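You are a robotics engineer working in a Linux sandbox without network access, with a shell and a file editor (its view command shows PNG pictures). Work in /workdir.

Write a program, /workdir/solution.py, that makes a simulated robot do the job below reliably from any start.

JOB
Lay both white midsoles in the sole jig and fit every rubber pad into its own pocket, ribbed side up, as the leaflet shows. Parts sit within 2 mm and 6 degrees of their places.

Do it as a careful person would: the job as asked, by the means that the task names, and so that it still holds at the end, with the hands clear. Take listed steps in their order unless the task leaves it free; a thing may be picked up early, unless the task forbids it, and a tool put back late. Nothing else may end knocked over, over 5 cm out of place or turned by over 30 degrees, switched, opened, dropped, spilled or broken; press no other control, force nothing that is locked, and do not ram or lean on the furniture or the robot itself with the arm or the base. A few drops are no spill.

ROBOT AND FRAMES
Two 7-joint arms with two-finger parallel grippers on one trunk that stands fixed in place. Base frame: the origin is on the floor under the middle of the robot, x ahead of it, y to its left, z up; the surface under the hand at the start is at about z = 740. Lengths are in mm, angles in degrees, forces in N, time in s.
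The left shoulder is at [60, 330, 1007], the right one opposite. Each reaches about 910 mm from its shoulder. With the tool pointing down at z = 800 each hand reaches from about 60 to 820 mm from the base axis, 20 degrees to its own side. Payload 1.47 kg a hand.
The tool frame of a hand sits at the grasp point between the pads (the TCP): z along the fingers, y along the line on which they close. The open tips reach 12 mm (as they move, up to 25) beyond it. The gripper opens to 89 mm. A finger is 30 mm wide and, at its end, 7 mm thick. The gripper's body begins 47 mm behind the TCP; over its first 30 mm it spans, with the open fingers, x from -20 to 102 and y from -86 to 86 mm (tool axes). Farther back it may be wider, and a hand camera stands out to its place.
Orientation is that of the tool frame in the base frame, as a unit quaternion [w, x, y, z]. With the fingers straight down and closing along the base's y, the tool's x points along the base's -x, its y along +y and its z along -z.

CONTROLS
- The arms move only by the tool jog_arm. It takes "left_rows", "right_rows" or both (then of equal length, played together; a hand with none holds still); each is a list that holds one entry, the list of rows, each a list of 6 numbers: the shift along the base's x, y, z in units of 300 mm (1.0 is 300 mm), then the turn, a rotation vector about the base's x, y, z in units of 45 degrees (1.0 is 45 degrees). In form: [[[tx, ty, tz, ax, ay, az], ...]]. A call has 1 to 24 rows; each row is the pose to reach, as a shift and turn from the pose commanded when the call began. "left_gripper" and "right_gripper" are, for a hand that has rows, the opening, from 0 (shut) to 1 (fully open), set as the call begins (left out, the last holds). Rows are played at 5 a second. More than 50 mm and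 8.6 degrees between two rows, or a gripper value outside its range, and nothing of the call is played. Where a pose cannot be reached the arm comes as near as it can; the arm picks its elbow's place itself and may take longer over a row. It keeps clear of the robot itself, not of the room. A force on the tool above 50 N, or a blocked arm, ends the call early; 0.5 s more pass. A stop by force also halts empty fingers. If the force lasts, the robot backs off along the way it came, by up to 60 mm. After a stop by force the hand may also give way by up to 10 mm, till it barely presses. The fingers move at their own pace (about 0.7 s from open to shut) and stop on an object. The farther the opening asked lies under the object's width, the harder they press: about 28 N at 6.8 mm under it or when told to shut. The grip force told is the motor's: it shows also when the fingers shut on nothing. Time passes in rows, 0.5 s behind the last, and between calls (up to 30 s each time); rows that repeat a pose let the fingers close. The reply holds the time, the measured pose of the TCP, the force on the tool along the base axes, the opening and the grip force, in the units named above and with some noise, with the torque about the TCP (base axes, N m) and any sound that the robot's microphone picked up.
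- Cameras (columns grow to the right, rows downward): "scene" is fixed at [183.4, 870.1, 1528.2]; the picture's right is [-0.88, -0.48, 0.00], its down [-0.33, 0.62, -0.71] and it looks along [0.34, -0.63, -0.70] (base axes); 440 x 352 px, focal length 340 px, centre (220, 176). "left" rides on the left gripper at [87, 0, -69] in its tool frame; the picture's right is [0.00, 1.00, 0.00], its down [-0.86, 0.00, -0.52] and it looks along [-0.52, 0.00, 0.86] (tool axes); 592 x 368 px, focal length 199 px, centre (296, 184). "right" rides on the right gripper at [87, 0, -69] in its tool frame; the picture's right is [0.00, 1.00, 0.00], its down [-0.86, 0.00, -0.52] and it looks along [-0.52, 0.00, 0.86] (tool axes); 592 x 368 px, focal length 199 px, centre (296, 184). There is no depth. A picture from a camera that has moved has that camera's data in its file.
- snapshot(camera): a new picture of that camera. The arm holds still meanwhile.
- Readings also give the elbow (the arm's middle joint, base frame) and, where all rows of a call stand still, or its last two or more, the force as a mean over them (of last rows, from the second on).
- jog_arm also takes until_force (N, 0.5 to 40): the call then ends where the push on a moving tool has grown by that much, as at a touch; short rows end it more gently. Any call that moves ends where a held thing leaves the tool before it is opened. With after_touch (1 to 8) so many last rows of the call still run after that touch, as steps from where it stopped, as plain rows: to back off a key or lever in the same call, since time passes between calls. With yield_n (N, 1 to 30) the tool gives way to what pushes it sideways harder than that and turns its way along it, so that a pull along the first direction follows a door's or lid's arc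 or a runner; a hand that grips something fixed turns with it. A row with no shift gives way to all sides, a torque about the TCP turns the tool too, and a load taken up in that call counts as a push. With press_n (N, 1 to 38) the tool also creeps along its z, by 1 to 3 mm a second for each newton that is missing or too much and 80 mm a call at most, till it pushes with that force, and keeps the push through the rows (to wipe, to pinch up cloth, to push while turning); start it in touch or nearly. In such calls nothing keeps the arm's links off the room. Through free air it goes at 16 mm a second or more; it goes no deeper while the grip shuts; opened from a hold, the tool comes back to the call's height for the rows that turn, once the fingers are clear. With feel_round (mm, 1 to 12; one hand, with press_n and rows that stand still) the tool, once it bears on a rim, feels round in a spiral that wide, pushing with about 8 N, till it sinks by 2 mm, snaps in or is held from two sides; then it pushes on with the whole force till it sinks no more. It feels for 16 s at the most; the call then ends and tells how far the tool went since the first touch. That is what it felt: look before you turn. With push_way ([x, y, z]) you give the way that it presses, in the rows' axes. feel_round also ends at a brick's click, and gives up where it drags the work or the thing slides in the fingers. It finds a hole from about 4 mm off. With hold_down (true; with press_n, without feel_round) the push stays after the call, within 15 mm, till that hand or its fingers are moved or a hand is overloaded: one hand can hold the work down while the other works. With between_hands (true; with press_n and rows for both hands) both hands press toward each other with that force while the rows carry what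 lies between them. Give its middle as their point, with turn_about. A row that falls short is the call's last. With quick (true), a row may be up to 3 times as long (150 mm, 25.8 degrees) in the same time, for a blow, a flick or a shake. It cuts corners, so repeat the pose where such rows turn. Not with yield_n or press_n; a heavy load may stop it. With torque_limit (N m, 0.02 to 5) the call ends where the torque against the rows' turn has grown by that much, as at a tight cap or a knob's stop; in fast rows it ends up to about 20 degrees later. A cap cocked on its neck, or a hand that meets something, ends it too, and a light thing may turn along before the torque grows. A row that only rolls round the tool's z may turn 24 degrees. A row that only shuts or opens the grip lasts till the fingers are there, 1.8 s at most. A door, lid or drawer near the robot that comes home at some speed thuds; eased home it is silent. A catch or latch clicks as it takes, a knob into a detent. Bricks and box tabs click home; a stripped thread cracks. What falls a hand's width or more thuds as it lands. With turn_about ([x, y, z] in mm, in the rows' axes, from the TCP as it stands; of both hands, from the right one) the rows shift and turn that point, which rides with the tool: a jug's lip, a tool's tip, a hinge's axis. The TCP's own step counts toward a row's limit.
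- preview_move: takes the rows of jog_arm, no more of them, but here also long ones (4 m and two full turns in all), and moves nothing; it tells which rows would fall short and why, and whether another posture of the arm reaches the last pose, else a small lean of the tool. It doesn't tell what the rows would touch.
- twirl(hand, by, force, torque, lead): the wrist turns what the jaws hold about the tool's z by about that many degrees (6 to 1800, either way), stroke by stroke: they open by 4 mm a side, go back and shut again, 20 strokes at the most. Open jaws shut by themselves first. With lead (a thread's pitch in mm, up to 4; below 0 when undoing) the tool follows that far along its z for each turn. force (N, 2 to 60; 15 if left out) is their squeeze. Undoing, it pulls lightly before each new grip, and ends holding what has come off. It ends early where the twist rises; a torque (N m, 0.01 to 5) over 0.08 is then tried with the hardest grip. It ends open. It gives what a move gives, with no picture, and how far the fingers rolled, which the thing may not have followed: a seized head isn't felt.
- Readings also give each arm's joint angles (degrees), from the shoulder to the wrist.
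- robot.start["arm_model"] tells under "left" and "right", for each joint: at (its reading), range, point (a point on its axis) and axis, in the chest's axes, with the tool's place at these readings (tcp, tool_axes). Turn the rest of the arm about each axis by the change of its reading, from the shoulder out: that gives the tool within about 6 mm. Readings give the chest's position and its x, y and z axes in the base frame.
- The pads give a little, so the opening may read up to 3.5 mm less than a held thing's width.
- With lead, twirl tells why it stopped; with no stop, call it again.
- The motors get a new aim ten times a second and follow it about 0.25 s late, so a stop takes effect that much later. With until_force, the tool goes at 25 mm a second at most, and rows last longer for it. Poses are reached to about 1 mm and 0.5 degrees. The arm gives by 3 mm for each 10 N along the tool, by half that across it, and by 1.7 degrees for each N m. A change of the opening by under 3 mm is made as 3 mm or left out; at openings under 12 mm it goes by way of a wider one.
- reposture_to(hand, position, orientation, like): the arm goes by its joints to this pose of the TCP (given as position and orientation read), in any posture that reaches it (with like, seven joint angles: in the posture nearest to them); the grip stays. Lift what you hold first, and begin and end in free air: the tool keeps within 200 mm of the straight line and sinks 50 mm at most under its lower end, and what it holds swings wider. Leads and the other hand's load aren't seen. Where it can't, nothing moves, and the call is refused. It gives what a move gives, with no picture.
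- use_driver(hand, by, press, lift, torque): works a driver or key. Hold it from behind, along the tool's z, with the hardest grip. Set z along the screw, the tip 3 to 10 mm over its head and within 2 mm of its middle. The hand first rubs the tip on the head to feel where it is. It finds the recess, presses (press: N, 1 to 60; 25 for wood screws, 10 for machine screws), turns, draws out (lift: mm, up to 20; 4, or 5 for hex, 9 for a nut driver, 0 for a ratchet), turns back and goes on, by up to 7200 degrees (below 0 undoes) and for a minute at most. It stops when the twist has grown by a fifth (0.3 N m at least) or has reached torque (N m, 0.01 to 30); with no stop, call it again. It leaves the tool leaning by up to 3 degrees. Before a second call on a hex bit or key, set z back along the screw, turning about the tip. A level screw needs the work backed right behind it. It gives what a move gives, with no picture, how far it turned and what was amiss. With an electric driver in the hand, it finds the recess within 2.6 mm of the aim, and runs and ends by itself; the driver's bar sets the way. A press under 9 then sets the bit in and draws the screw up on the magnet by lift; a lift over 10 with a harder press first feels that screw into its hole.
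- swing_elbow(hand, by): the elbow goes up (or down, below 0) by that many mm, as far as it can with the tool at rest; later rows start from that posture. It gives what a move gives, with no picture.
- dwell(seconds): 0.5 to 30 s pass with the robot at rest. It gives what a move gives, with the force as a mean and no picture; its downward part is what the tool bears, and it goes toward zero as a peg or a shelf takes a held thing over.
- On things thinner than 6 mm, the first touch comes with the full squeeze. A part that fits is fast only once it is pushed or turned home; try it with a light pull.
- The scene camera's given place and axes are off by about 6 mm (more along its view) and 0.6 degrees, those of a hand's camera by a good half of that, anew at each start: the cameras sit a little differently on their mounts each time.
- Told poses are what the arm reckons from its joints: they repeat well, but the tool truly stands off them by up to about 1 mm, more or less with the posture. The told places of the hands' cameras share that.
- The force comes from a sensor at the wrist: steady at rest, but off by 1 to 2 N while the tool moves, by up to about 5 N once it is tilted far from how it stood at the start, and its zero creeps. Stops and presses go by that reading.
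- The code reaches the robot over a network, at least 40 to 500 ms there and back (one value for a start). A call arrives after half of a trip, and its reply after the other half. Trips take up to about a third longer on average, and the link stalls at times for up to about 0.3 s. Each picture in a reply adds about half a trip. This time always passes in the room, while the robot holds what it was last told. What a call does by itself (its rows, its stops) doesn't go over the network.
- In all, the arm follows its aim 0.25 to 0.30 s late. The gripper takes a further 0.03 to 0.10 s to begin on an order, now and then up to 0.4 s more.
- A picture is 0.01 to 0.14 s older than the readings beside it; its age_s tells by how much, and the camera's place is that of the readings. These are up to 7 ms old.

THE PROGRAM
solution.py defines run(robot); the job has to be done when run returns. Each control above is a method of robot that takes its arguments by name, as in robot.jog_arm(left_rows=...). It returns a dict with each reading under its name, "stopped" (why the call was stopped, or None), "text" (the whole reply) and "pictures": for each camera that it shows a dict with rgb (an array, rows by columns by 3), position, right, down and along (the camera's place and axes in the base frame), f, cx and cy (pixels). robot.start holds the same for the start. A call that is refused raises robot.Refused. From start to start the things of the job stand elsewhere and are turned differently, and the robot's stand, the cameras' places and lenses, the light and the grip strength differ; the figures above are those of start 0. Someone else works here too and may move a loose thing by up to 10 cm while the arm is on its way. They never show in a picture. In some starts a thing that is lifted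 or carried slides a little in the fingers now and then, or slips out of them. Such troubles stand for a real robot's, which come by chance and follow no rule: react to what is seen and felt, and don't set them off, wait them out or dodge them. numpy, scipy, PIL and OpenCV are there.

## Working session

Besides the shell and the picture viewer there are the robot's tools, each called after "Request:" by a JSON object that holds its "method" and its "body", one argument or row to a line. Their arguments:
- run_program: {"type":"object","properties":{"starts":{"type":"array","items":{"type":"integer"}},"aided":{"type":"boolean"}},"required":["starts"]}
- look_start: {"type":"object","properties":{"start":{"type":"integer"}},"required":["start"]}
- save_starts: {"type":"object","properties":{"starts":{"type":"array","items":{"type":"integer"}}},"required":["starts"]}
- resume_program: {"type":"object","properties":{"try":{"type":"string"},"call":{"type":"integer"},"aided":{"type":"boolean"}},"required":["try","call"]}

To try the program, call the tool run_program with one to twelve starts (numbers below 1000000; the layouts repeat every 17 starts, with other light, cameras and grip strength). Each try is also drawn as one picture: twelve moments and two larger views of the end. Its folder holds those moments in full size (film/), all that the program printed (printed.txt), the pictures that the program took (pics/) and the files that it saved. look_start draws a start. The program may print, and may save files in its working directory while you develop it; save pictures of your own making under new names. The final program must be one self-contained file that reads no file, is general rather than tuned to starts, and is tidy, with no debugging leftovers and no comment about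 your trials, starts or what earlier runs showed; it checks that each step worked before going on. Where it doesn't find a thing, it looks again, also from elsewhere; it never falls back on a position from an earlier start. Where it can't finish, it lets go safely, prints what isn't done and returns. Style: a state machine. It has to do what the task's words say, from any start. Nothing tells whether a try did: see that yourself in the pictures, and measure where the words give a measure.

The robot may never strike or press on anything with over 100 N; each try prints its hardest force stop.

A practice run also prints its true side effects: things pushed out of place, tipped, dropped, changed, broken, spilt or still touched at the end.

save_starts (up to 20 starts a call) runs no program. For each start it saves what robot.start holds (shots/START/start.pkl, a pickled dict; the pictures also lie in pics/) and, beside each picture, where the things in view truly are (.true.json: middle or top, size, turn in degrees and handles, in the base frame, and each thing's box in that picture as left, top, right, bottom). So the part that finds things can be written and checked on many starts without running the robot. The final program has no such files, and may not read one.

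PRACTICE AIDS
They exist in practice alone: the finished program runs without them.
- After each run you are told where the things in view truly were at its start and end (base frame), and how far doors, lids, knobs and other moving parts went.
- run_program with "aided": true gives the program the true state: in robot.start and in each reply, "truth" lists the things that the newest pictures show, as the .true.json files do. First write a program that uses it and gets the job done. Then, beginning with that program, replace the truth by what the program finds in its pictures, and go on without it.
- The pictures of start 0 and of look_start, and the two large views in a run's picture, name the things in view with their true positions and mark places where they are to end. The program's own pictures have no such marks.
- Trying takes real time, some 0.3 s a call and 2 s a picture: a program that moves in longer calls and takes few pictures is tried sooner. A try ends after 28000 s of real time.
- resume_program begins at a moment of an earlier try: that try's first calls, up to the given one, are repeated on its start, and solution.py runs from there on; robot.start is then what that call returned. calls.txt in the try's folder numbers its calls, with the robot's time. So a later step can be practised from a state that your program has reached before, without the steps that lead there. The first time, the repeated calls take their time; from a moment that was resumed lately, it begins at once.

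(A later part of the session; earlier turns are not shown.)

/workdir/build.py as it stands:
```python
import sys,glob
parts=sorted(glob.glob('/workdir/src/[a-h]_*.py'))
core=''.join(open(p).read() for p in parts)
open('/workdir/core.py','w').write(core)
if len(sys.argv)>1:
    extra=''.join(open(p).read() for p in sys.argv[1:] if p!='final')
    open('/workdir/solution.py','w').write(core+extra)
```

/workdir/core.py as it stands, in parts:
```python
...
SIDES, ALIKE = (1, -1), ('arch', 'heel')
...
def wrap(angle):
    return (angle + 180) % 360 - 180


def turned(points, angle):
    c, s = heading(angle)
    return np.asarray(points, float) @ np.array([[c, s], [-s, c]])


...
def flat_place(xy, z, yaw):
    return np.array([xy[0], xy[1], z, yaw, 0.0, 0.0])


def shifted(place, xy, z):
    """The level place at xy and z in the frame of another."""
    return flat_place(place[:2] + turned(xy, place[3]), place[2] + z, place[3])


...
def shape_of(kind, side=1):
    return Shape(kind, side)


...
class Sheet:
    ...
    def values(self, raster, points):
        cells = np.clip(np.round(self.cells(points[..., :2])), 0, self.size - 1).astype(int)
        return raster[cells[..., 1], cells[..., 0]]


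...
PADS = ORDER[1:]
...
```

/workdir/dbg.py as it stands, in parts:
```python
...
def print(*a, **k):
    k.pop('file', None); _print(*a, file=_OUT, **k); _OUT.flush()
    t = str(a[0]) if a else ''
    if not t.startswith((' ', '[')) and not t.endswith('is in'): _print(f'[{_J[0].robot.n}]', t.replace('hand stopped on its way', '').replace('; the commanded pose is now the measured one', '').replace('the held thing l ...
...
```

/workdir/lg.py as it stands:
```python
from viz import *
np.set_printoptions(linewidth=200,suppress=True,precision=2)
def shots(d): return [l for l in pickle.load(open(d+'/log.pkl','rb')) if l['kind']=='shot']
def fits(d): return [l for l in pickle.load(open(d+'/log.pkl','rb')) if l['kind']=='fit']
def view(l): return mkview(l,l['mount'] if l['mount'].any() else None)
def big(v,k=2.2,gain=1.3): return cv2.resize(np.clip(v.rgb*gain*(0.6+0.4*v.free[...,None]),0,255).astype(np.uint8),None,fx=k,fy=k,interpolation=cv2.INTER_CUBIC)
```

Request:
{"method": "run_program", "body": {
  "starts": [106,107,108,109,110,111,112,113,114,115,116],
  "aided": true
}}

```text
start 106: the program ran to its end; ended at 1071 s after 502 calls; force stops 0; side effects: none; picture: runs/035_start106/film.png
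truly, at the start (base frame, mm): sole jig middle [590.0, -40.0, 753.0], turned -90.0 degrees; midsole middle [594.0, 197.0, 749.0], turned -99.0 degrees; heel pad middle [822.0, 382.0, 745.0], turned 14.0 degrees; arch plate middle [679.0, 314.0, 745.0], turned -136.0 degrees; inner ball pad middle [584.0, -337.0, 745.0], turned 23.0 degrees; outer ball pad middle [379.0, 161.0, 745.0], turned 44.0 degrees; flex pad middle [634.0, -396.0, 745.0], turned -2.0 degrees; toe pad middle [599.0, 372.0, 745.0], turned 131.0 degrees; midsole middle [590.0, -224.0, 749.0], turned -94.0 degrees; heel pad middle [770.0, -425.0, 745.0], turned 113.0 degrees; arch plate middle [424.0, -281.0, 745.0], turned -92.0 degrees; inner ball pad middle [793.0, 248.0, 745.0], turned -32.0 degrees; outer ball pad middle [343.0, -134.0, 745.0], turned -150.0 degrees; flex pad middle [406.0, 314.0, 745.0], turned -173.0 degrees; toe pad middle [466.0, -385.0, 745.0], turned 139.0 degrees
truly, at the end (base frame, mm): sole jig middle [590.0, -40.0, 753.0], turned -90.0 degrees; midsole middle [593.0, 14.0, 761.0], turned -90.0 degrees; heel pad middle [517.0, 15.0, 770.0], turned -90.0 degrees; arch plate middle [574.0, 20.0, 770.0], turned -90.0 degrees; inner ball pad middle [631.0, -4.0, 770.0], turned -90.0 degrees; outer ball pad middle [622.0, 33.0, 770.0], turned -91.0 degrees; flex pad middle [654.0, 14.0, 770.0], turned -91.0 degrees; toe pad middle [678.0, 13.0, 770.0], turned -90.0 degrees; midsole middle [593.0, -94.0, 761.0], turned -90.0 degrees; heel pad middle [517.0, -95.0, 770.0], turned -90.0 degrees; arch plate middle [575.0, -99.0, 770.0], turned -90.0 degrees; inner ball pad middle [631.0, -76.0, 770.0], turned -90.0 degrees; outer ball pad middle [622.0, -113.0, 770.0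], turned -90.0 degrees; flex pad middle [654.0, -95.0, 770.0], turned -90.0 degrees; toe pad middle [678.0, -94.0, 770.0], turned -90.0 degrees
[148] carry: the right  (stopped in row 6 (right hand): SLIP)
[157] found heel True astray False at [735.0, -387.0, 745.0] tilt 0 in 11s; truth
[170] aim: the heel has slid in the fingers
[284] aim: the inner has slid in the fingers
[399] carry: the right  (stopped in row 3 (right hand): SLIP)
[407] found flex True astray False at [635.0, -397.0, 745.0] tilt 0 in 3s; truth
[459] carry: the right  (stopped in row 9 (right hand): SLIP)
[472] found flex True astray False at [507.0, 119.0, 745.0] tilt 0 in 4s; truth
[502] All parts are in their places.

start 107: the program ran to its end; ended at 744 s after 403 calls; force stops 0; side effects: none; picture: runs/035_start107/film.png
truly, at the start (base frame, mm): sole jig middle [590.0, -40.0, 753.0], turned -90.0 degrees; midsole middle [528.0, 178.0, 749.0], turned -92.0 degrees; heel pad middle [654.0, 263.0, 745.0], turned -177.0 degrees; arch plate middle [767.0, 377.0, 745.0], turned -23.0 degrees; inner ball pad middle [410.0, -355.0, 745.0], turned -144.0 degrees; outer ball pad middle [685.0, 384.0, 745.0], turned 69.0 degrees; flex pad middle [671.0, -429.0, 745.0], turned 7.0 degrees; toe pad middle [421.0, 334.0, 745.0], turned 19.0 degrees; midsole middle [549.0, -226.0, 749.0], turned -95.0 degrees; heel pad middle [873.0, -391.0, 745.0], turned -79.0 degrees; arch plate middle [513.0, -364.0, 745.0], turned -83.0 degrees; inner ball pad middle [676.0, 155.0, 745.0], turned 133.0 degrees; outer ball pad middle [819.0, -301.0, 745.0], turned 123.0 degrees; flex pad middle [413.0, 417.0, 745.0], turned -155.0 degrees; toe pad middle [605.0, -326.0, 745.0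], turned -55.0 degrees
truly, at the end (base frame, mm): sole jig middle [590.0, -40.0, 753.0], turned -90.0 degrees; midsole middle [593.0, 14.0, 761.0], turned -90.0 degrees; heel pad middle [517.0, 16.0, 770.0], turned -90.0 degrees; arch plate middle [574.0, 20.0, 770.0], turned -90.0 degrees; inner ball pad middle [631.0, -3.0, 770.0], turned -90.0 degrees; outer ball pad middle [622.0, 33.0, 770.0], turned -91.0 degrees; flex pad middle [654.0, 14.0, 770.0], turned -90.0 degrees; toe pad middle [677.0, 14.0, 770.0], turned -90.0 degrees; midsole middle [592.0, -94.0, 761.0], turned -90.0 degrees; heel pad middle [515.0, -95.0, 770.0], turned -90.0 degrees; arch plate middle [572.0, -100.0, 770.0], turned -90.0 degrees; inner ball pad middle [629.0, -76.0, 770.0], turned -90.0 degrees; outer ball pad middle [620.0, -113.0, 770.0], turned -89.0 degrees; flex pad middle [653.0, -94.0, 770.0], turned -90.0 degrees; toe pad middle [676.0, -93.0, 770.0], turned -90.0 degrees
[403] All parts are in their places.

start 108: the program ran to its end; ended at 898 s after 425 calls; force stops 0; side effects: none; picture: runs/035_start108/film.png
truly, at the start (base frame, mm): sole jig middle [627.0, 130.0, 753.0], turned -174.0 degrees; midsole middle [324.0, 331.0, 749.0], turned -9.0 degrees; heel pad middle [663.0, 436.0, 745.0], turned 84.0 degrees; arch plate middle [765.0, 412.0, 745.0], turned 151.0 degrees; inner ball pad middle [564.0, -261.0, 745.0], turned -18.0 degrees; outer ball pad middle [663.0, 321.0, 745.0], turned -79.0 degrees; flex pad middle [588.0, -188.0, 745.0], turned 29.0 degrees; toe pad middle [432.0, 109.0, 745.0], turned 64.0 degrees; midsole middle [602.0, -86.0, 749.0], turned -97.0 degrees; heel pad middle [796.0, -215.0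, 745.0], turned 32.0 degrees; arch plate middle [441.0, -114.0, 745.0], turned -95.0 degrees; inner ball pad middle [506.0, 452.0, 745.0], turned 42.0 degrees; outer ball pad middle [317.0, -93.0, 745.0], turned -103.0 degrees; flex pad middle [850.0, 396.0, 745.0], turned 159.0 degrees; toe pad middle [678.0, -182.0, 745.0], turned -34.0 degrees; heel lift middle [500.0, 628.0, 743.0], turned -88.0 degrees
truly, at the end (base frame, mm): sole jig middle [627.0, 130.0, 753.0], turned -174.0 degrees; midsole middle [683.0, 133.0, 761.0], turned -175.0 degrees; heel pad middle [565.0, 199.0, 770.0], turned -175.0 degrees; arch plate middle [686.0, 152.0, 770.0], turned -175.0 degrees; inner ball pad middle [668.0, 94.0, 770.0], turned -176.0 degrees; outer ball pad middle [704.0, 106.0, 770.0], turned -176.0 degrees; midsole middle [574.0, 123.0, 761.0], turned -175.0 degrees; heel pad middle [678.0, 209.0, 770.0], turned -175.0 degrees; arch plate middle [567.0, 142.0, 770.0], turned -175.0 degrees; inner ball pad middle [596.0, 88.0, 770.0], turned -174.0 degrees; outer ball pad middle [558.0, 93.0, 770.0], turned -174.0 degrees; flex pad middle [580.0, 62.0, 770.0], turned -174.0 degrees; toe pad middle [583.0, 39.0, 770.0], turned -175.0 degrees; heel lift middle [500.0, 628.0, 743.0], turned -88.0 degrees; rubber top piece middle [586.0, 628.0, 743.0], turned -93.0 degrees
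[425] All parts are in their places.

start 109: the program ran to its end; ended at 1023 s after 526 calls; force stops 0; side effects: none; picture: runs/035_start109/film.png
truly, at the start (base frame, mm): sole jig middle [590.0, 10.0, 753.0], turned -90.0 degrees; midsole middle [636.0, 193.0, 749.0], turned -94.0 degrees; heel pad middle [557.0, 308.0, 745.0], turned 23.0 degrees; arch plate middle [540.0, 433.0, 745.0], turned 6.0 degrees; inner ball pad middle [644.0, -366.0, 745.0], turned -82.0 degrees; outer ball pad middle [829.0, 296.0, 745.0], turned 141.0 degrees; flex pad middle [673.0, -285.0, 745.0], turned 21.0 degrees; toe pad middle [372.0, 66.0, 745.0], turned 58.0 degrees; midsole middle [620.0, -185.0, 749.0], turned -91.0 degrees; heel pad middle [481.0, -355.0, 745.0], turned -30.0 degrees; arch plate middle [574.0, -274.0, 745.0], turned -107.0 degrees; inner ball pad middle [729.0, 445.0, 745.0], turned 170.0 degrees; outer ball pad middle [809.0, -257.0, 745.0], turned -174.0 degrees; flex pad middle [393.0, 236.0, 745.0], turned 19.0 degrees; toe pad middle [306.0, -129.0, 745.0], turned 43.0 degrees
truly, at the end (base frame, mm): sole jig middle [534.0, 14.0, 753.0], turned -90.0 degrees; midsole middle [537.0, 68.0, 761.0], turned -90.0 degrees; heel pad middle [461.0, 70.0, 770.0], turned -90.0 degrees; arch plate middle [518.0, 74.0, 770.0], turned -90.0 degrees; inner ball pad middle [575.0, 50.0, 770.0], turned -91.0 degrees; outer ball pad middle [566.0, 88.0, 770.0], turned -91.0 degrees; flex pad middle [598.0, 68.0, 770.0], turned -89.0 degrees; toe pad middle [622.0, 67.0, 770.0], turned -91.0 degrees; midsole middle [535.0, -40.0, 761.0], turned -90.0 degrees; heel pad middle [459.0, -42.0, 770.0], turned -90.0 degrees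; arch plate middle [516.0, -46.0, 770.0], turned -90.0 degrees; inner ball pad middle [572.0, -22.0, 770.0], turned -90.0 degrees; outer ball pad middle [564.0, -59.0, 770.0], turned -89.0 degrees; flex pad middle [596.0, -40.0, 770.0], turned -90.0 degrees; toe pad middle [619.0, -39.0, 770.0], turned -90.0 degrees
[66] aim: the jig is no longer where it was
[152] carry: the right  (stopped in row 6 (right hand): SLIP)
[161] found arch True astray True at [551.0, -236.0, 745.0] tilt 180 in 6s; truth
[182] found arch True astray True at [583.0, -249.0, 762.0] tilt 90 in 4s; truth
[192] found arch True astray False at [568.0, -271.0, 745.0] tilt 0 in 3s; truth
[262] aim: the heel has slid in the fingers
[353] carry: the left  (stopped in row 6 (left hand): SLIP)
[362] found outer True astray False at [721.0, 268.0, 745.0] tilt 0 in 2s; truth
[526] All parts are in their places.

start 110: the program ran to its end; ended at 876 s after 426 calls; force stops 0; side effects: none; picture: runs/035_start110/film.png
truly, at the start (base frame, mm): sole jig middle [640.0, 60.0, 753.0], turned -90.0 degrees; midsole middle [678.0, 253.0, 749.0], turned -92.0 degrees; heel pad middle [482.0, 327.0, 745.0], turned 141.0 degrees; arch plate middle [615.0, 458.0, 745.0], turned 57.0 degrees; inner ball pad middle [786.0, -211.0, 745.0], turned -133.0 degrees; outer ball pad middle [650.0, 384.0, 745.0], turned -93.0 degrees; flex pad middle [659.0, -199.0, 745.0], turned 22.0 degrees; toe pad middle [579.0, 346.0, 745.0], turned -40.0 degrees; midsole middle [481.0, -129.0, 749.0], turned 99.0 degrees; heel pad middle [404.0, -242.0, 745.0], turned -67.0 degrees; arch plate middle [569.0, -252.0, 745.0], turned -100.0 degrees; inner ball pad middle [831.0, 408.0, 745.0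], turned -22.0 degrees; outer ball pad middle [772.0, -147.0, 745.0], turned 38.0 degrees; flex pad middle [512.0, 466.0, 745.0], turned 3.0 degrees; toe pad middle [675.0, -305.0, 745.0], turned 14.0 degrees; heel lift middle [550.0, 578.0, 743.0], turned -88.0 degrees
truly, at the end (base frame, mm): sole jig middle [541.0, 80.0, 753.0], turned -92.0 degrees; midsole middle [545.0, 133.0, 761.0], turned -91.0 degrees; heel pad middle [469.0, 137.0, 770.0], turned -91.0 degrees; arch plate middle [526.0, 139.0, 770.0], turned -91.0 degrees; inner ball pad middle [582.0, 114.0, 770.0], turned -91.0 degrees; outer ball pad middle [574.0, 152.0, 770.0], turned -91.0 degrees; flex pad middle [606.0, 132.0, 770.0], turned -91.0 degrees; toe pad middle [630.0, 130.0, 770.0], turned -92.0 degrees; midsole middle [543.0, 26.0, 761.0], turned -92.0 degrees; heel pad middle [466.0, 26.0, 770.0], turned -92.0 degrees; arch plate middle [524.0, 21.0, 770.0], turned -92.0 degrees; inner ball pad middle [581.0, 42.0, 770.0], turned -92.0 degrees; outer ball pad middle [571.0, 5.0, 770.0], turned -92.0 degrees; flex pad middle [604.0, 23.0, 770.0], turned -92.0 degrees; toe pad middle [627.0, 23.0, 770.0], turned -91.0 degrees; heel lift middle [550.0, 578.0, 743.0], turned -88.0 degrees
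[44] calibrate: the jig is not where it was seen
[426] All parts are in their places.

start 111: the program ran to its end; ended at 981 s after 506 calls; force stops 0; side effects: none; picture: runs/035_start111/film.png
truly, at the start (base frame, mm): sole jig middle [590.0, -40.0, 753.0], turned -90.0 degrees; midsole middle [500.0, 165.0, 749.0], turned -89.0 degrees; heel pad middle [382.0, -54.0, 745.0], turned 137.0 degrees; arch plate middle [751.0, 392.0, 745.0], turned 56.0 degrees; inner ball pad middle [620.0, -305.0, 745.0], turned 174.0 degrees; outer ball pad middle [449.0, 308.0, 745.0], turned 49.0 degrees; flex pad middle [537.0, -397.0, 745.0], turned 38.0 degrees; toe pad middle [522.0, 274.0, 745.0], turned 104.0 degrees; midsole middle [586.0, -222.0, 749.0], turned -89.0 degrees; heel pad middle [920.0, -377.0, 745.0], turned 115.0 degrees; arch plate middle [433.0, -241.0, 745.0], turned -78.0 degrees; inner ball pad middle [640.0, 267.0, 745.0], turned -155.0 degrees; outer ball pad middle [801.0, -308.0, 745.0], turned -163.0 degrees; flex pad middle [381.0, 58.0, 745.0], turned 136.0 degrees; toe pad middle [407.0, -171.0, 745.0], turned -64.0 degrees
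truly, at the end (base frame, mm): sole jig middle [590.0, -40.0, 753.0], turned -90.0 degrees; midsole middle [593.0, 14.0, 761.0], turned -90.0 degrees; heel pad middle [517.0, -96.0, 770.0], turned -90.0 degrees; arch plate middle [574.0, 19.0, 770.0], turned -90.0 degrees; inner ball pad middle [632.0, -4.0, 770.0], turned -90.0 degrees; outer ball pad middle [622.0, 33.0, 770.0], turned -90.0 degrees; flex pad middle [654.0, 14.0, 770.0], turned -90.0 degrees; toe pad middle [678.0, 14.0, 770.0], turned -90.0 degrees; midsole middle [593.0, -94.0, 761.0], turned -90.0 degrees; heel pad middle [517.0, 16.0, 770.0], turned -89.0 degrees; arch plate middle [574.0, -100.0, 770.0], turned -90.0 degrees; inner ball pad middle [631.0, -77.0, 770.0], turned -90.0 degrees; outer ball pad middle [622.0, -114.0, 770.0], turned -90.0 degrees; flex pad middle [654.0, -94.0, 770.0], turned -91.0 degrees; toe pad middle [678.0, -94.0, 770.0], turned -90.0 degrees
[153] locate: no heel where one was expected
[265] aim: the inner has slid in the fingers
[287] aim: the inner has slid in the fingers
[325] aim: the inner has slid in the fingers
[427] carry: the right  (stopped in row 14 (right hand): SLIP)
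[435] found flex True astray False at [578.0, -259.0, 745.0] tilt 0 in 4s; truth
[447] carry: the right  (stopped in row 10 (right hand): SLIP)
[456] found flex True astray False at [600.0, -173.0, 745.0] tilt 0 in 3s; truth
[506] All parts are in their places.

start 112: the program ran to its end; ended at 800 s after 430 calls; force stops 0; side effects: none; picture: runs/035_start112/film.png
truly, at the start (base frame, mm): sole jig middle [590.0, 60.0, 753.0], turned -90.0 degrees; midsole middle [617.0, 249.0, 749.0], turned -100.0 degrees; heel pad middle [602.0, 455.0, 745.0], turned -129.0 degrees; arch plate middle [798.0, 444.0, 745.0], turned 53.0 degrees; inner ball pad middle [704.0, -151.0, 745.0], turned -149.0 degrees; outer ball pad middle [610.0, 385.0, 745.0], turned 59.0 degrees; flex pad middle [550.0, -326.0, 745.0], turned 0.0 degrees; toe pad middle [359.0, 426.0, 745.0], turned 128.0 degrees; midsole middle [541.0, -128.0, 749.0], turned -93.0 degrees; heel pad middle [657.0, -227.0, 745.0], turned 89.0 degrees; arch plate middle [470.0, -210.0, 745.0], turned -73.0 degrees; inner ball pad middle [693.0, 404.0, 745.0], turned -129.0 degrees; outer ball pad middle [802.0, -205.0, 745.0], turned -28.0 degrees; flex pad middle [778.0, 335.0, 745.0], turned 94.0 degrees; toe pad middle [442.0, -317.0, 745.0], turned 136.0 degrees
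truly, at the end (base frame, mm): sole jig middle [590.0, 60.0, 753.0], turned -90.0 degrees; midsole middle [592.0, 114.0, 761.0], turned -90.0 degrees; heel pad middle [515.0, 116.0, 770.0], turned -90.0 degrees; arch plate middle [572.0, 119.0, 770.0], turned -90.0 degrees; inner ball pad middle [629.0, 95.0, 770.0], turned -90.0 degrees; outer ball pad middle [620.0, 133.0, 770.0], turned -90.0 degrees; flex pad middle [653.0, 113.0, 770.0], turned -90.0 degrees; toe pad middle [676.0, 113.0, 770.0], turned -91.0 degrees; midsole middle [593.0, 5.0, 761.0], turned -89.0 degrees; heel pad middle [516.0, 3.0, 770.0], turned -90.0 degrees; arch plate middle [573.0, -1.0, 770.0], turned -89.0 degrees; inner ball pad middle [630.0, 23.0, 770.0], turned -89.0 degrees; outer ball pad middle [622.0, -13.0, 770.0], turned -89.0 degrees; flex pad middle [653.0, 6.0, 770.0], turned -89.0 degrees; toe pad middle [677.0, 7.0, 770.0], turned -89.0 degrees
[100] carry: the left  (stopped in row 3 (left hand): SLIP)
[109] found arch True astray False at [468.0, -207.0, 745.0] tilt 0 in 8s; truth
[430] All parts are in their places.

start 113: the program ran to its end; ended at 823 s after 436 calls; force stops 0; side effects: none; picture: runs/035_start113/film.png
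truly, at the start (base frame, mm): sole jig middle [590.0, -40.0, 753.0], turned -90.0 degrees; midsole middle [512.0, 182.0, 749.0], turned -85.0 degrees; heel pad middle [390.0, 42.0, 745.0], turned 60.0 degrees; arch plate middle [705.0, 132.0, 745.0], turned -124.0 degrees; inner ball pad middle [901.0, -300.0, 745.0], turned 122.0 degrees; outer ball pad middle [408.0, 271.0, 745.0], turned -10.0 degrees; flex pad middle [657.0, -422.0, 745.0], turned 9.0 degrees; toe pad middle [530.0, 353.0, 745.0], turned 120.0 degrees; midsole middle [508.0, -234.0, 749.0], turned -100.0 degrees; heel pad middle [506.0, -414.0, 745.0], turned 153.0 degrees; arch plate middle [470.0, -331.0, 745.0], turned -90.0 degrees; inner ball pad middle [803.0, 237.0, 745.0], turned 68.0 degrees; outer ball pad middle [664.0, -279.0, 745.0], turned 163.0 degrees; flex pad middle [702.0, 223.0, 745.0], turned -115.0 degrees; toe pad middle [339.0, -404.0, 745.0], turned -88.0 degrees
truly, at the end (base frame, mm): sole jig middle [590.0, -40.0, 753.0], turned -90.0 degrees; midsole middle [593.0, 14.0, 761.0], turned -90.0 degrees; heel pad middle [517.0, 15.0, 770.0], turned -90.0 degrees; arch plate middle [574.0, 19.0, 770.0], turned -90.0 degrees; inner ball pad middle [631.0, -4.0, 770.0], turned -90.0 degrees; outer ball pad middle [622.0, 33.0, 770.0], turned -90.0 degrees; flex pad middle [654.0, 14.0, 770.0], turned -89.0 degrees; toe pad middle [678.0, 13.0, 770.0], turned -90.0 degrees; midsole middle [591.0, -94.0, 761.0], turned -90.0 degrees; heel pad middle [515.0, -96.0, 770.0], turned -90.0 degrees; arch plate middle [572.0, -99.0, 770.0], turned -90.0 degrees; inner ball pad middle [629.0, -75.0, 770.0], turned -90.0 degrees; outer ball pad middle [620.0, -113.0, 770.0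], turned -89.0 degrees; flex pad middle [652.0, -94.0, 770.0], turned -90.0 degrees; toe pad middle [676.0, -93.0, 770.0], turned -89.0 degrees
[161] locate: no heel where one was expected
[436] All parts are in their places.

start 114: the program ran to its end; ended at 984 s after 518 calls; force stops 0; side effects: none; picture: runs/035_start114/film.png
truly, at the start (base frame, mm): sole jig middle [590.0, 10.0, 753.0], turned -90.0 degrees; midsole middle [604.0, 198.0, 749.0], turned -82.0 degrees; heel pad middle [395.0, 130.0, 745.0], turned 96.0 degrees; arch plate middle [711.0, 352.0, 745.0], turned -89.0 degrees; inner ball pad middle [360.0, -311.0, 745.0], turned -68.0 degrees; outer ball pad middle [466.0, 402.0, 745.0], turned 31.0 degrees; flex pad middle [638.0, -374.0, 745.0], turned -18.0 degrees; toe pad middle [524.0, 309.0, 745.0], turned -110.0 degrees; midsole middle [580.0, -173.0, 749.0], turned -84.0 degrees; heel pad middle [728.0, -320.0, 745.0], turned -109.0 degrees; arch plate middle [526.0, -327.0, 745.0], turned -88.0 degrees; inner ball pad middle [763.0, 281.0, 745.0], turned -68.0 degrees; outer ball pad middle [864.0, -382.0, 745.0], turned -16.0 degrees; flex pad middle [391.0, 371.0, 745.0], turned -55.0 degrees; toe pad middle [323.0, -185.0, 745.0], turned 177.0 degrees
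truly, at the end (base frame, mm): sole jig middle [574.0, 36.0, 753.0], turned -90.0 degrees; midsole middle [576.0, 89.0, 761.0], turned -90.0 degrees; heel pad middle [499.0, 91.0, 770.0], turned -90.0 degrees; arch plate middle [556.0, 95.0, 770.0], turned -90.0 degrees; inner ball pad middle [613.0, 72.0, 770.0], turned -90.0 degrees; outer ball pad middle [604.0, 108.0, 770.0], turned -90.0 degrees; flex pad middle [636.0, 90.0, 770.0], turned -90.0 degrees; toe pad middle [660.0, 89.0, 770.0], turned -90.0 degrees; midsole middle [578.0, -18.0, 761.0], turned -90.0 degrees; heel pad middle [501.0, -19.0, 770.0], turned -90.0 degrees; arch plate middle [558.0, -23.0, 770.0], turned -90.0 degrees; inner ball pad middle [615.0, 0.0, 770.0], turned -90.0 degrees; outer ball pad middle [606.0, -37.0, 770.0], turned -90.0 degrees; flex pad middle [638.0, -19.0, 770.0], turned -91.0 degrees; toe pad middle [662.0, -18.0, 770.0], turned -90.0 degrees
[66] aim: the sole has slid in the fingers
[78] gauge_bed: the jig is no longer where it was
[115] aim: the sole has slid in the fingers
[136] carry: the right  (stopped in row 7 (right hand): SLIP)
[145] found sole True astray True at [577.0, -17.0, 760.0] tilt 0 in 23s; truth
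[316] carry: the left  (stopped in row 9 (left hand): SLIP)
[325] found inner True astray True at [435.0, -180.0, 745.0] tilt 180 in 4s; truth
[346] found inner True astray True at [440.0, -187.0, 745.0] tilt 180 in 3s; truth
[365] found inner True astray True at [416.0, -227.0, 753.0] tilt 90 in 5s; truth
[376] found inner True astray False at [433.0, -222.0, 745.0] tilt 0 in 3s; truth
[518] All parts are in their places.

start 115: the program ran to its end; ended at 847 s after 439 calls; force stops 0; side effects: none; picture: runs/035_start115/film.png
truly, at the start (base frame, mm): sole jig middle [640.0, 10.0, 753.0], turned -90.0 degrees; midsole middle [546.0, 212.0, 749.0], turned -84.0 degrees; heel pad middle [769.0, 383.0, 745.0], turned -51.0 degrees; arch plate middle [580.0, 338.0, 745.0], turned 75.0 degrees; inner ball pad middle [903.0, -229.0, 745.0], turned -131.0 degrees; outer ball pad middle [476.0, 5.0, 745.0], turned 94.0 degrees; flex pad middle [734.0, -289.0, 745.0], turned 22.0 degrees; toe pad middle [582.0, 429.0, 745.0], turned -134.0 degrees; midsole middle [611.0, -184.0, 749.0], turned -87.0 degrees; heel pad middle [847.0, -368.0, 745.0], turned -169.0 degrees; arch plate middle [559.0, -268.0, 745.0], turned -67.0 degrees; inner ball pad middle [891.0, 371.0, 745.0], turned -25.0 degrees; outer ball pad middle [437.0, -357.0, 745.0], turned 147.0 degrees; flex pad middle [503.0, 353.0, 745.0], turned 118.0 degrees; toe pad middle [574.0, -346.0, 745.0], turned -153.0 degrees
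truly, at the end (base frame, mm): sole jig middle [640.0, 10.0, 753.0], turned -90.0 degrees; midsole middle [643.0, 65.0, 761.0], turned -90.0 degrees; heel pad middle [567.0, 67.0, 770.0], turned -90.0 degrees; arch plate middle [624.0, 71.0, 770.0], turned -90.0 degrees; inner ball pad middle [681.0, 47.0, 770.0], turned -91.0 degrees; outer ball pad middle [672.0, 83.0, 770.0], turned -91.0 degrees; flex pad middle [704.0, 64.0, 770.0], turned -91.0 degrees; toe pad middle [727.0, 63.0, 770.0], turned -91.0 degrees; midsole middle [643.0, -45.0, 761.0], turned -90.0 degrees; heel pad middle [567.0, -46.0, 770.0], turned -90.0 degrees; arch plate middle [624.0, -51.0, 770.0], turned -89.0 degrees; inner ball pad middle [681.0, -27.0, 770.0], turned -90.0 degrees; outer ball pad middle [672.0, -64.0, 770.0], turned -89.0 degrees; flex pad middle [704.0, -45.0, 770.0], turned -90.0 degrees; toe pad middle [727.0, -44.0, 770.0], turned -89.0 degrees
[439] All parts are in their places.

start 116: the program ran to its end; ended at 1176 s after 617 calls; force stops 0; side effects: none; picture: runs/035_start116/film.png
truly, at the start (base frame, mm): sole jig middle [590.0, 60.0, 753.0], turned -90.0 degrees; midsole middle [607.0, 269.0, 749.0], turned -89.0 degrees; heel pad middle [571.0, 476.0, 745.0], turned 179.0 degrees; arch plate middle [878.0, 301.0, 745.0], turned -31.0 degrees; inner ball pad middle [674.0, -223.0, 745.0], turned -81.0 degrees; outer ball pad middle [582.0, 409.0, 745.0], turned 29.0 degrees; flex pad middle [570.0, -296.0, 745.0], turned 11.0 degrees; toe pad middle [321.0, 209.0, 745.0], turned 101.0 degrees; midsole middle [599.0, -138.0, 749.0], turned -93.0 degrees; heel pad middle [461.0, -343.0, 745.0], turned 93.0 degrees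; arch plate middle [506.0, -236.0, 745.0], turned -89.0 degrees; inner ball pad middle [484.0, 362.0, 745.0], turned 119.0 degrees; outer ball pad middle [449.0, -160.0, 745.0], turned -37.0 degrees; flex pad middle [872.0, 370.0, 745.0], turned -20.0 degrees; toe pad middle [329.0, -25.0, 745.0], turned 131.0 degrees; leaflet middle [862.0, 7.0, 873.0], turned -92.0 degrees
truly, at the end (base frame, mm): sole jig middle [590.0, 60.0, 753.0], turned -90.0 degrees; midsole middle [593.0, 115.0, 761.0], turned -90.0 degrees; heel pad middle [517.0, 117.0, 770.0], turned -90.0 degrees; arch plate middle [574.0, 121.0, 770.0], turned -90.0 degrees; inner ball pad middle [631.0, 97.0, 770.0], turned -91.0 degrees; outer ball pad middle [622.0, 134.0, 770.0], turned -90.0 degrees; flex pad middle [653.0, 115.0, 770.0], turned -90.0 degrees; toe pad middle [678.0, 113.0, 770.0], turned -91.0 degrees; midsole middle [593.0, 6.0, 761.0], turned -90.0 degrees; heel pad middle [517.0, 4.0, 770.0], turned -91.0 degrees; arch plate middle [574.0, 0.0, 770.0], turned -90.0 degrees; inner ball pad middle [631.0, 23.0, 770.0], turned -90.0 degrees; outer ball pad middle [622.0, -14.0, 770.0], turned -90.0 degrees; flex pad middle [654.0, 5.0, 770.0], turned -90.0 degrees; toe pad middle [678.0, 6.0, 770.0], turned -90.0 degrees; leaflet middle [862.0, 7.0, 873.0], turned -92.0 degrees
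[53] approach: the sole is no longer where it was
[93] aim: the sole has slid in the fingers
[114] carry: the left  (stopped in row 7 (left hand): SLIP)
[123] found sole True astray True at [598.0, 146.0, 774.0] tilt 0 in 9s; truth
[138] found sole True astray False at [600.0, 240.0, 749.0] tilt 0 in 13s; truth
[224] carry: the right  (stopped in row 9 (right hand): SLIP)
[233] found heel True astray False at [464.0, -256.0, 745.0] tilt 0 in 5s; truth
[286] carry: the left  (stopped in row 17 (left hand): SLIP)
[294] found outer True astray True at [614.0, 182.0, 752.0] tilt 35 in 3s; truth
[311] found outer True astray False at [620.0, 238.0, 745.0] tilt 0 in 3s; truth
[342] carry: the right  (stopped in row 10 (right hand): SLIP)
[351] found outer True astray True at [588.0, -48.0, 757.0] tilt 7 in 2s; truth
[368] found outer True astray False at [580.0, -99.0, 745.0] tilt 0 in 4s; truth
[441] carry: the left  (stopped in row 7 (left hand): SLIP)
[450] found toe True astray False at [353.0, 208.0, 745.0] tilt 0 in 3s; truth
[500] carry: the right  (stopped in row 3 (right hand): SLIP)
[508] found flex True astray False at [570.0, -297.0, 745.0] tilt 0 in 4s; truth
[577] carry: the right  (stopped in row 3 (right hand): SLIP)
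[586] found flex True astray False at [457.0, 242.0, 745.0] tilt 0 in 4s; truth
[617] All parts are in their places.
```

```bash
cd /workdir && cat > t56.py <<'E'
from lg import *
import glob,sys
rows={}
for d in sorted(sum([glob.glob(f'runs/{p}*') for p in sys.argv[1:]],[])):
    L=[l for l in shots(d) if l['state']=='inspect']
    if not L: continue
    T={}
    for l in L:
        for t in l['truth']: T[t['name'],tuple(np.round(np.array(t['centre'][:2])/8))]=t
    T=list(T.values()); j=[t for t in T if t['name']=='sole jig'][0]; J=flat_place(j['centre'],740,j['yaw']); n=0; o=[]
    for side in SIDES:
        seat=shifted(J,shape_of('sole',side).seat,12)
        s=min((t for t in T if t['name']=='midsole'),key=lambda t:np.linalg.norm(np.array(t['centre'][:2])-seat[:2]))
        off=turned(np.array(s['centre'][:2])-seat[:2],-J[3])*(side,1); o.append((*off,wrap(s['yaw']-J[3])*side)); rows.setdefault('sole',[]).append(o[-1])
        S=flat_place(s['centre'],752,s['yaw'])
        for k in PADS:
            ps=shifted(S,shape_of(k,side).seat,13)
            p=min((t for t in T if t['name'].startswith(k) and 'lift' not in t['name']),key=lambda t:np.linalg.norm(np.array(t['centre'][:2])-ps[:2]))
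            off=turned(np.array(p['centre'][:2])-ps[:2],-S[3])*(side,1); rows.setdefault(k,[]).append((*off,wrap(p['yaw']-S[3])*side,p['centre'][2],p['tilt'])); n+=np.linalg.norm(off)<3
    print(d[5:],n,np.round(o,1).tolist())
for k,v in rows.items(): v=np.array(v); print(k,'mean',v.mean(0),'min',v.min(0),'max',v.max(0))
print(j)
E
python t56.py 035 031 | cut -c1-420
```

```text
031_start30 12 [[0.2, 0.4, 0.0], [0.2, 1.4, -0.0]]
031_start31 12 [[0.2, 1.4, 0.0], [0.2, 1.4, 1.0]]
031_start32 12 [[-0.7, 1.3, 0.0], [0.2, 2.4, -0.0]]
031_start33 12 [[0.2, 0.4, 0.0], [-1.8, 1.4, -1.0]]
035_start106 12 [[0.2, 1.4, 0.0], [0.2, 1.4, -0.0]]
035_start107 12 [[0.2, 1.4, 0.0], [0.2, 0.4, -0.0]]
035_start108 12 [[-1.8, 1.3, -1.0], [0.8, -0.2, 1.0]]
035_start109 12 [[0.2, 1.4, 0.0], [0.2, -0.6, -0.0]]
035_start110 12 [[1.1, 0.5, 1.0], [0.3, 2.3, -0.0]]
035_start111 12 [[0.2, 1.4, 0.0], [0.2, 1.4, -0.0]]
035_start112 12 [[0.2, 0.4, 0.0], [-0.8, 1.4, -1.0]]
035_start113 12 [[0.2, 1.4, 0.0], [0.2, -0.6, -0.0]]
035_start114 12 [[1.2, 0.4, 0.0], [0.2, 2.4, -0.0]]
035_start115 12 [[-0.8, 1.4, 0.0], [-0.8, 1.4, -0.0]]
035_start116 12 [[-0.8, 1.4, 0.0], [0.2, 1.4, -0.0]]
sole mean [0.02 1.09 0.  ] min [-1.77 -0.62 -1.  ] max [1.24 2.44 1.  ]
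arch mean [  0.12  -0.25   0.03 770.     0.  ] min [ -0.93  -1.16  -1.   770.     0.  ] max [  1.08   0.96   1.   770.     0.  ]
heel mean [  0.04  -0.53   0.13 770.     0.  ] min [ -0.95  -1.29   0.   770.     0.  ] max [  1.08  -0.26   1.   770.     0.  ]
outer mean [  0.07  -0.33  -0.43 770.     0.  ] min [ -0.81  -1.07  -1.   770.     0.  ] max [  1.2    0.93  -0.   770.     0.  ]
inner mean [  0.05  -0.24  -0.23 770.     0.  ] min [ -0.76  -1.07  -1.   770.     0.  ] max [  1.24   1.15   1.   770.     0.  ]
toe mean [  0.57   1.1   -0.37 770.     0.  ] min [ -1.09   0.63  -1.   770.     0.  ] max [  1.91   1.68  -0.   770.     0.  ]
flex mean [  0.02   0.41   0.   770.     0.  ] min [ -0.81  -0.45  -1.   770.     0.  ] max [  1.58   0.85   1.   770.     0.  ]
{'name': 'sole jig', 'centre': [590.0, 60.0, 753.0], 'size': [230.0, 250.0, 26.0], 'yaw': -90.0, 'tilt': 0, 'foot_top_z': [740.0, 766.0]}
```

```bash
cd /workdir && cat > t57.py <<'E'
from lg import *
for d,c in (('035_start111',153),('035_start113',161)):
    L=shots('runs/'+d); l=[l for l in L if l['call']<=c][-1]
    print(d,l['state'],l['thing'],[(t['name'],t['centre']) for t in l['truth'] if 'heel' in t['name']])
E
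python t57.py | cut -c1-400; grep -h -B3 "has slid" runs/035_start11[146]/full.txt | grep "fit\|truth" | cut -c1-140;  awk '/^\[32[5-9] /,/^\[34[6-9] /' runs/035_start114/full.txt | cut -c1-210 | grep -v "choose\|fit " | head -14
```

```text
035_start111 locate ('heel', None, array([585.67, 476.22, 740.47,   0.  ,   0.  ,   0.  ])) [('heel pad', [516.0, -96.0, 770.0]), ('heel pad', [920.0, -377.0, 745.0]), ('heel lift', [500.0, 478.0, 743.0])]
035_start113 locate ('heel', None, array([390.09,  43.63, 740.16,   0.  ,   0.  ,   0.  ])) [('heel pad', [426.0, 120.0, 745.0]), ('heel pad', [516.0, -97.0, 770.0]), ('heel lift', [500.0, 478.0, 743.0]), ('heel lift', [502.0, 570.0, 743.0])]
     truth inner ball pad off [0.5, 3.7, -1.3] tilt 2 z [784.0, 795.0]
     fit fit_held q 0.83 n 64 mis 0.16 d [0.5, 1.9, 0.0, 0.0, 0.0, -0.0]
     truth inner ball pad off [0.4, 2.9, -2.6] tilt 2 z [784.0, 795.0]
     fit fit_held q 0.4 n 68 mis 0.6 d [-0.1, -0.5, 0.0, 0.0, -0.0, -0.0]
     truth inner ball pad off [1.0, -3.0, -2.3] tilt 2 z [784.0, 795.0]
     fit fit_held q 0.91 n 64 mis 0.14 d [0.3, -1.3, -0.0, -0.0, -0.0, 0.0]
     truth midsole off [3.8, 0.2, -0.6] tilt 1 z [784.0, 804.0]
     fit fit_held q 0.91 n 465 mis 0.04 d [3.1, 0.0, -1.3, 1.8, -0.6, 0.1]
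     truth midsole off [4.9, -0.1, -0.4] tilt 0 z [784.0, 803.0]
     fit fit_held q 0.26 n 474 mis 0.8 d [-0.6, -0.1, -0.9, 1.1, 1.3, -0.9]
     truth midsole off [5.3, 0.3, -0.2] tilt 1 z [784.0, 805.0]
     fit fit_held q 0.41 n 466 mis 0.65 d [1.5, 0.0, -1.3, -2.6, 0.1, 0.1]
[325 t=613] rescue inner 1 at [435.3, -180.0, 749.7, 0.0, 173.9, -46.4] right line 102 w 46.1 flip 180 pitch 0 depth 9.2 -> None [440.0, -187.0, 749.7, 23.8, 173.9, -46.4]
      swing_elbow [43.0, 35.4, 13.4, 86.7, -8.8, 59.0, -115.2] 619.1
     touch [423.9, -182.7, 776.8] f [0.0, 0.2, -0.2] w 58.1 NONE
     touch [423.8, -182.6, 763.2] f [-0.3, 0.3, -0.1] w 58.1 NONE
[333 t=637] carry 
[335 t=640] lay_down 
     touch [430.7, -193.4, 779.6] f [-0.3, 0.3, -0.3] w 44.8 NONE
     touch [430.5, -194.0, 763.7] f [-0.3, 0.4, 0.0] w 44.8 
[339 t=651] search 
found inner True astray True at [440.0, -187.0, 745.0] tilt 180 in 3s; truth ([1.0, -0.0, 0.0], 180)
[346 t=664] rescue inner 1 at [440.4, -186.6, 749.7, 0.0, 179.8, -8.0] right line 161 w 37.8 flip 180 pitch -57 depth 9.2 -> None [420.0, -227.0, 753.2, -83.1, 87.4, 21.6]
```

```bash
cd /workdir && python build.py final && cp solution.py bak/final_036.py && tail -5 solution.py
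```

```text
        print('Not done: ' + ', '.join(undone) if undone else 'All parts are in their places.')


def run(robot):
    Job(robot).run()
```

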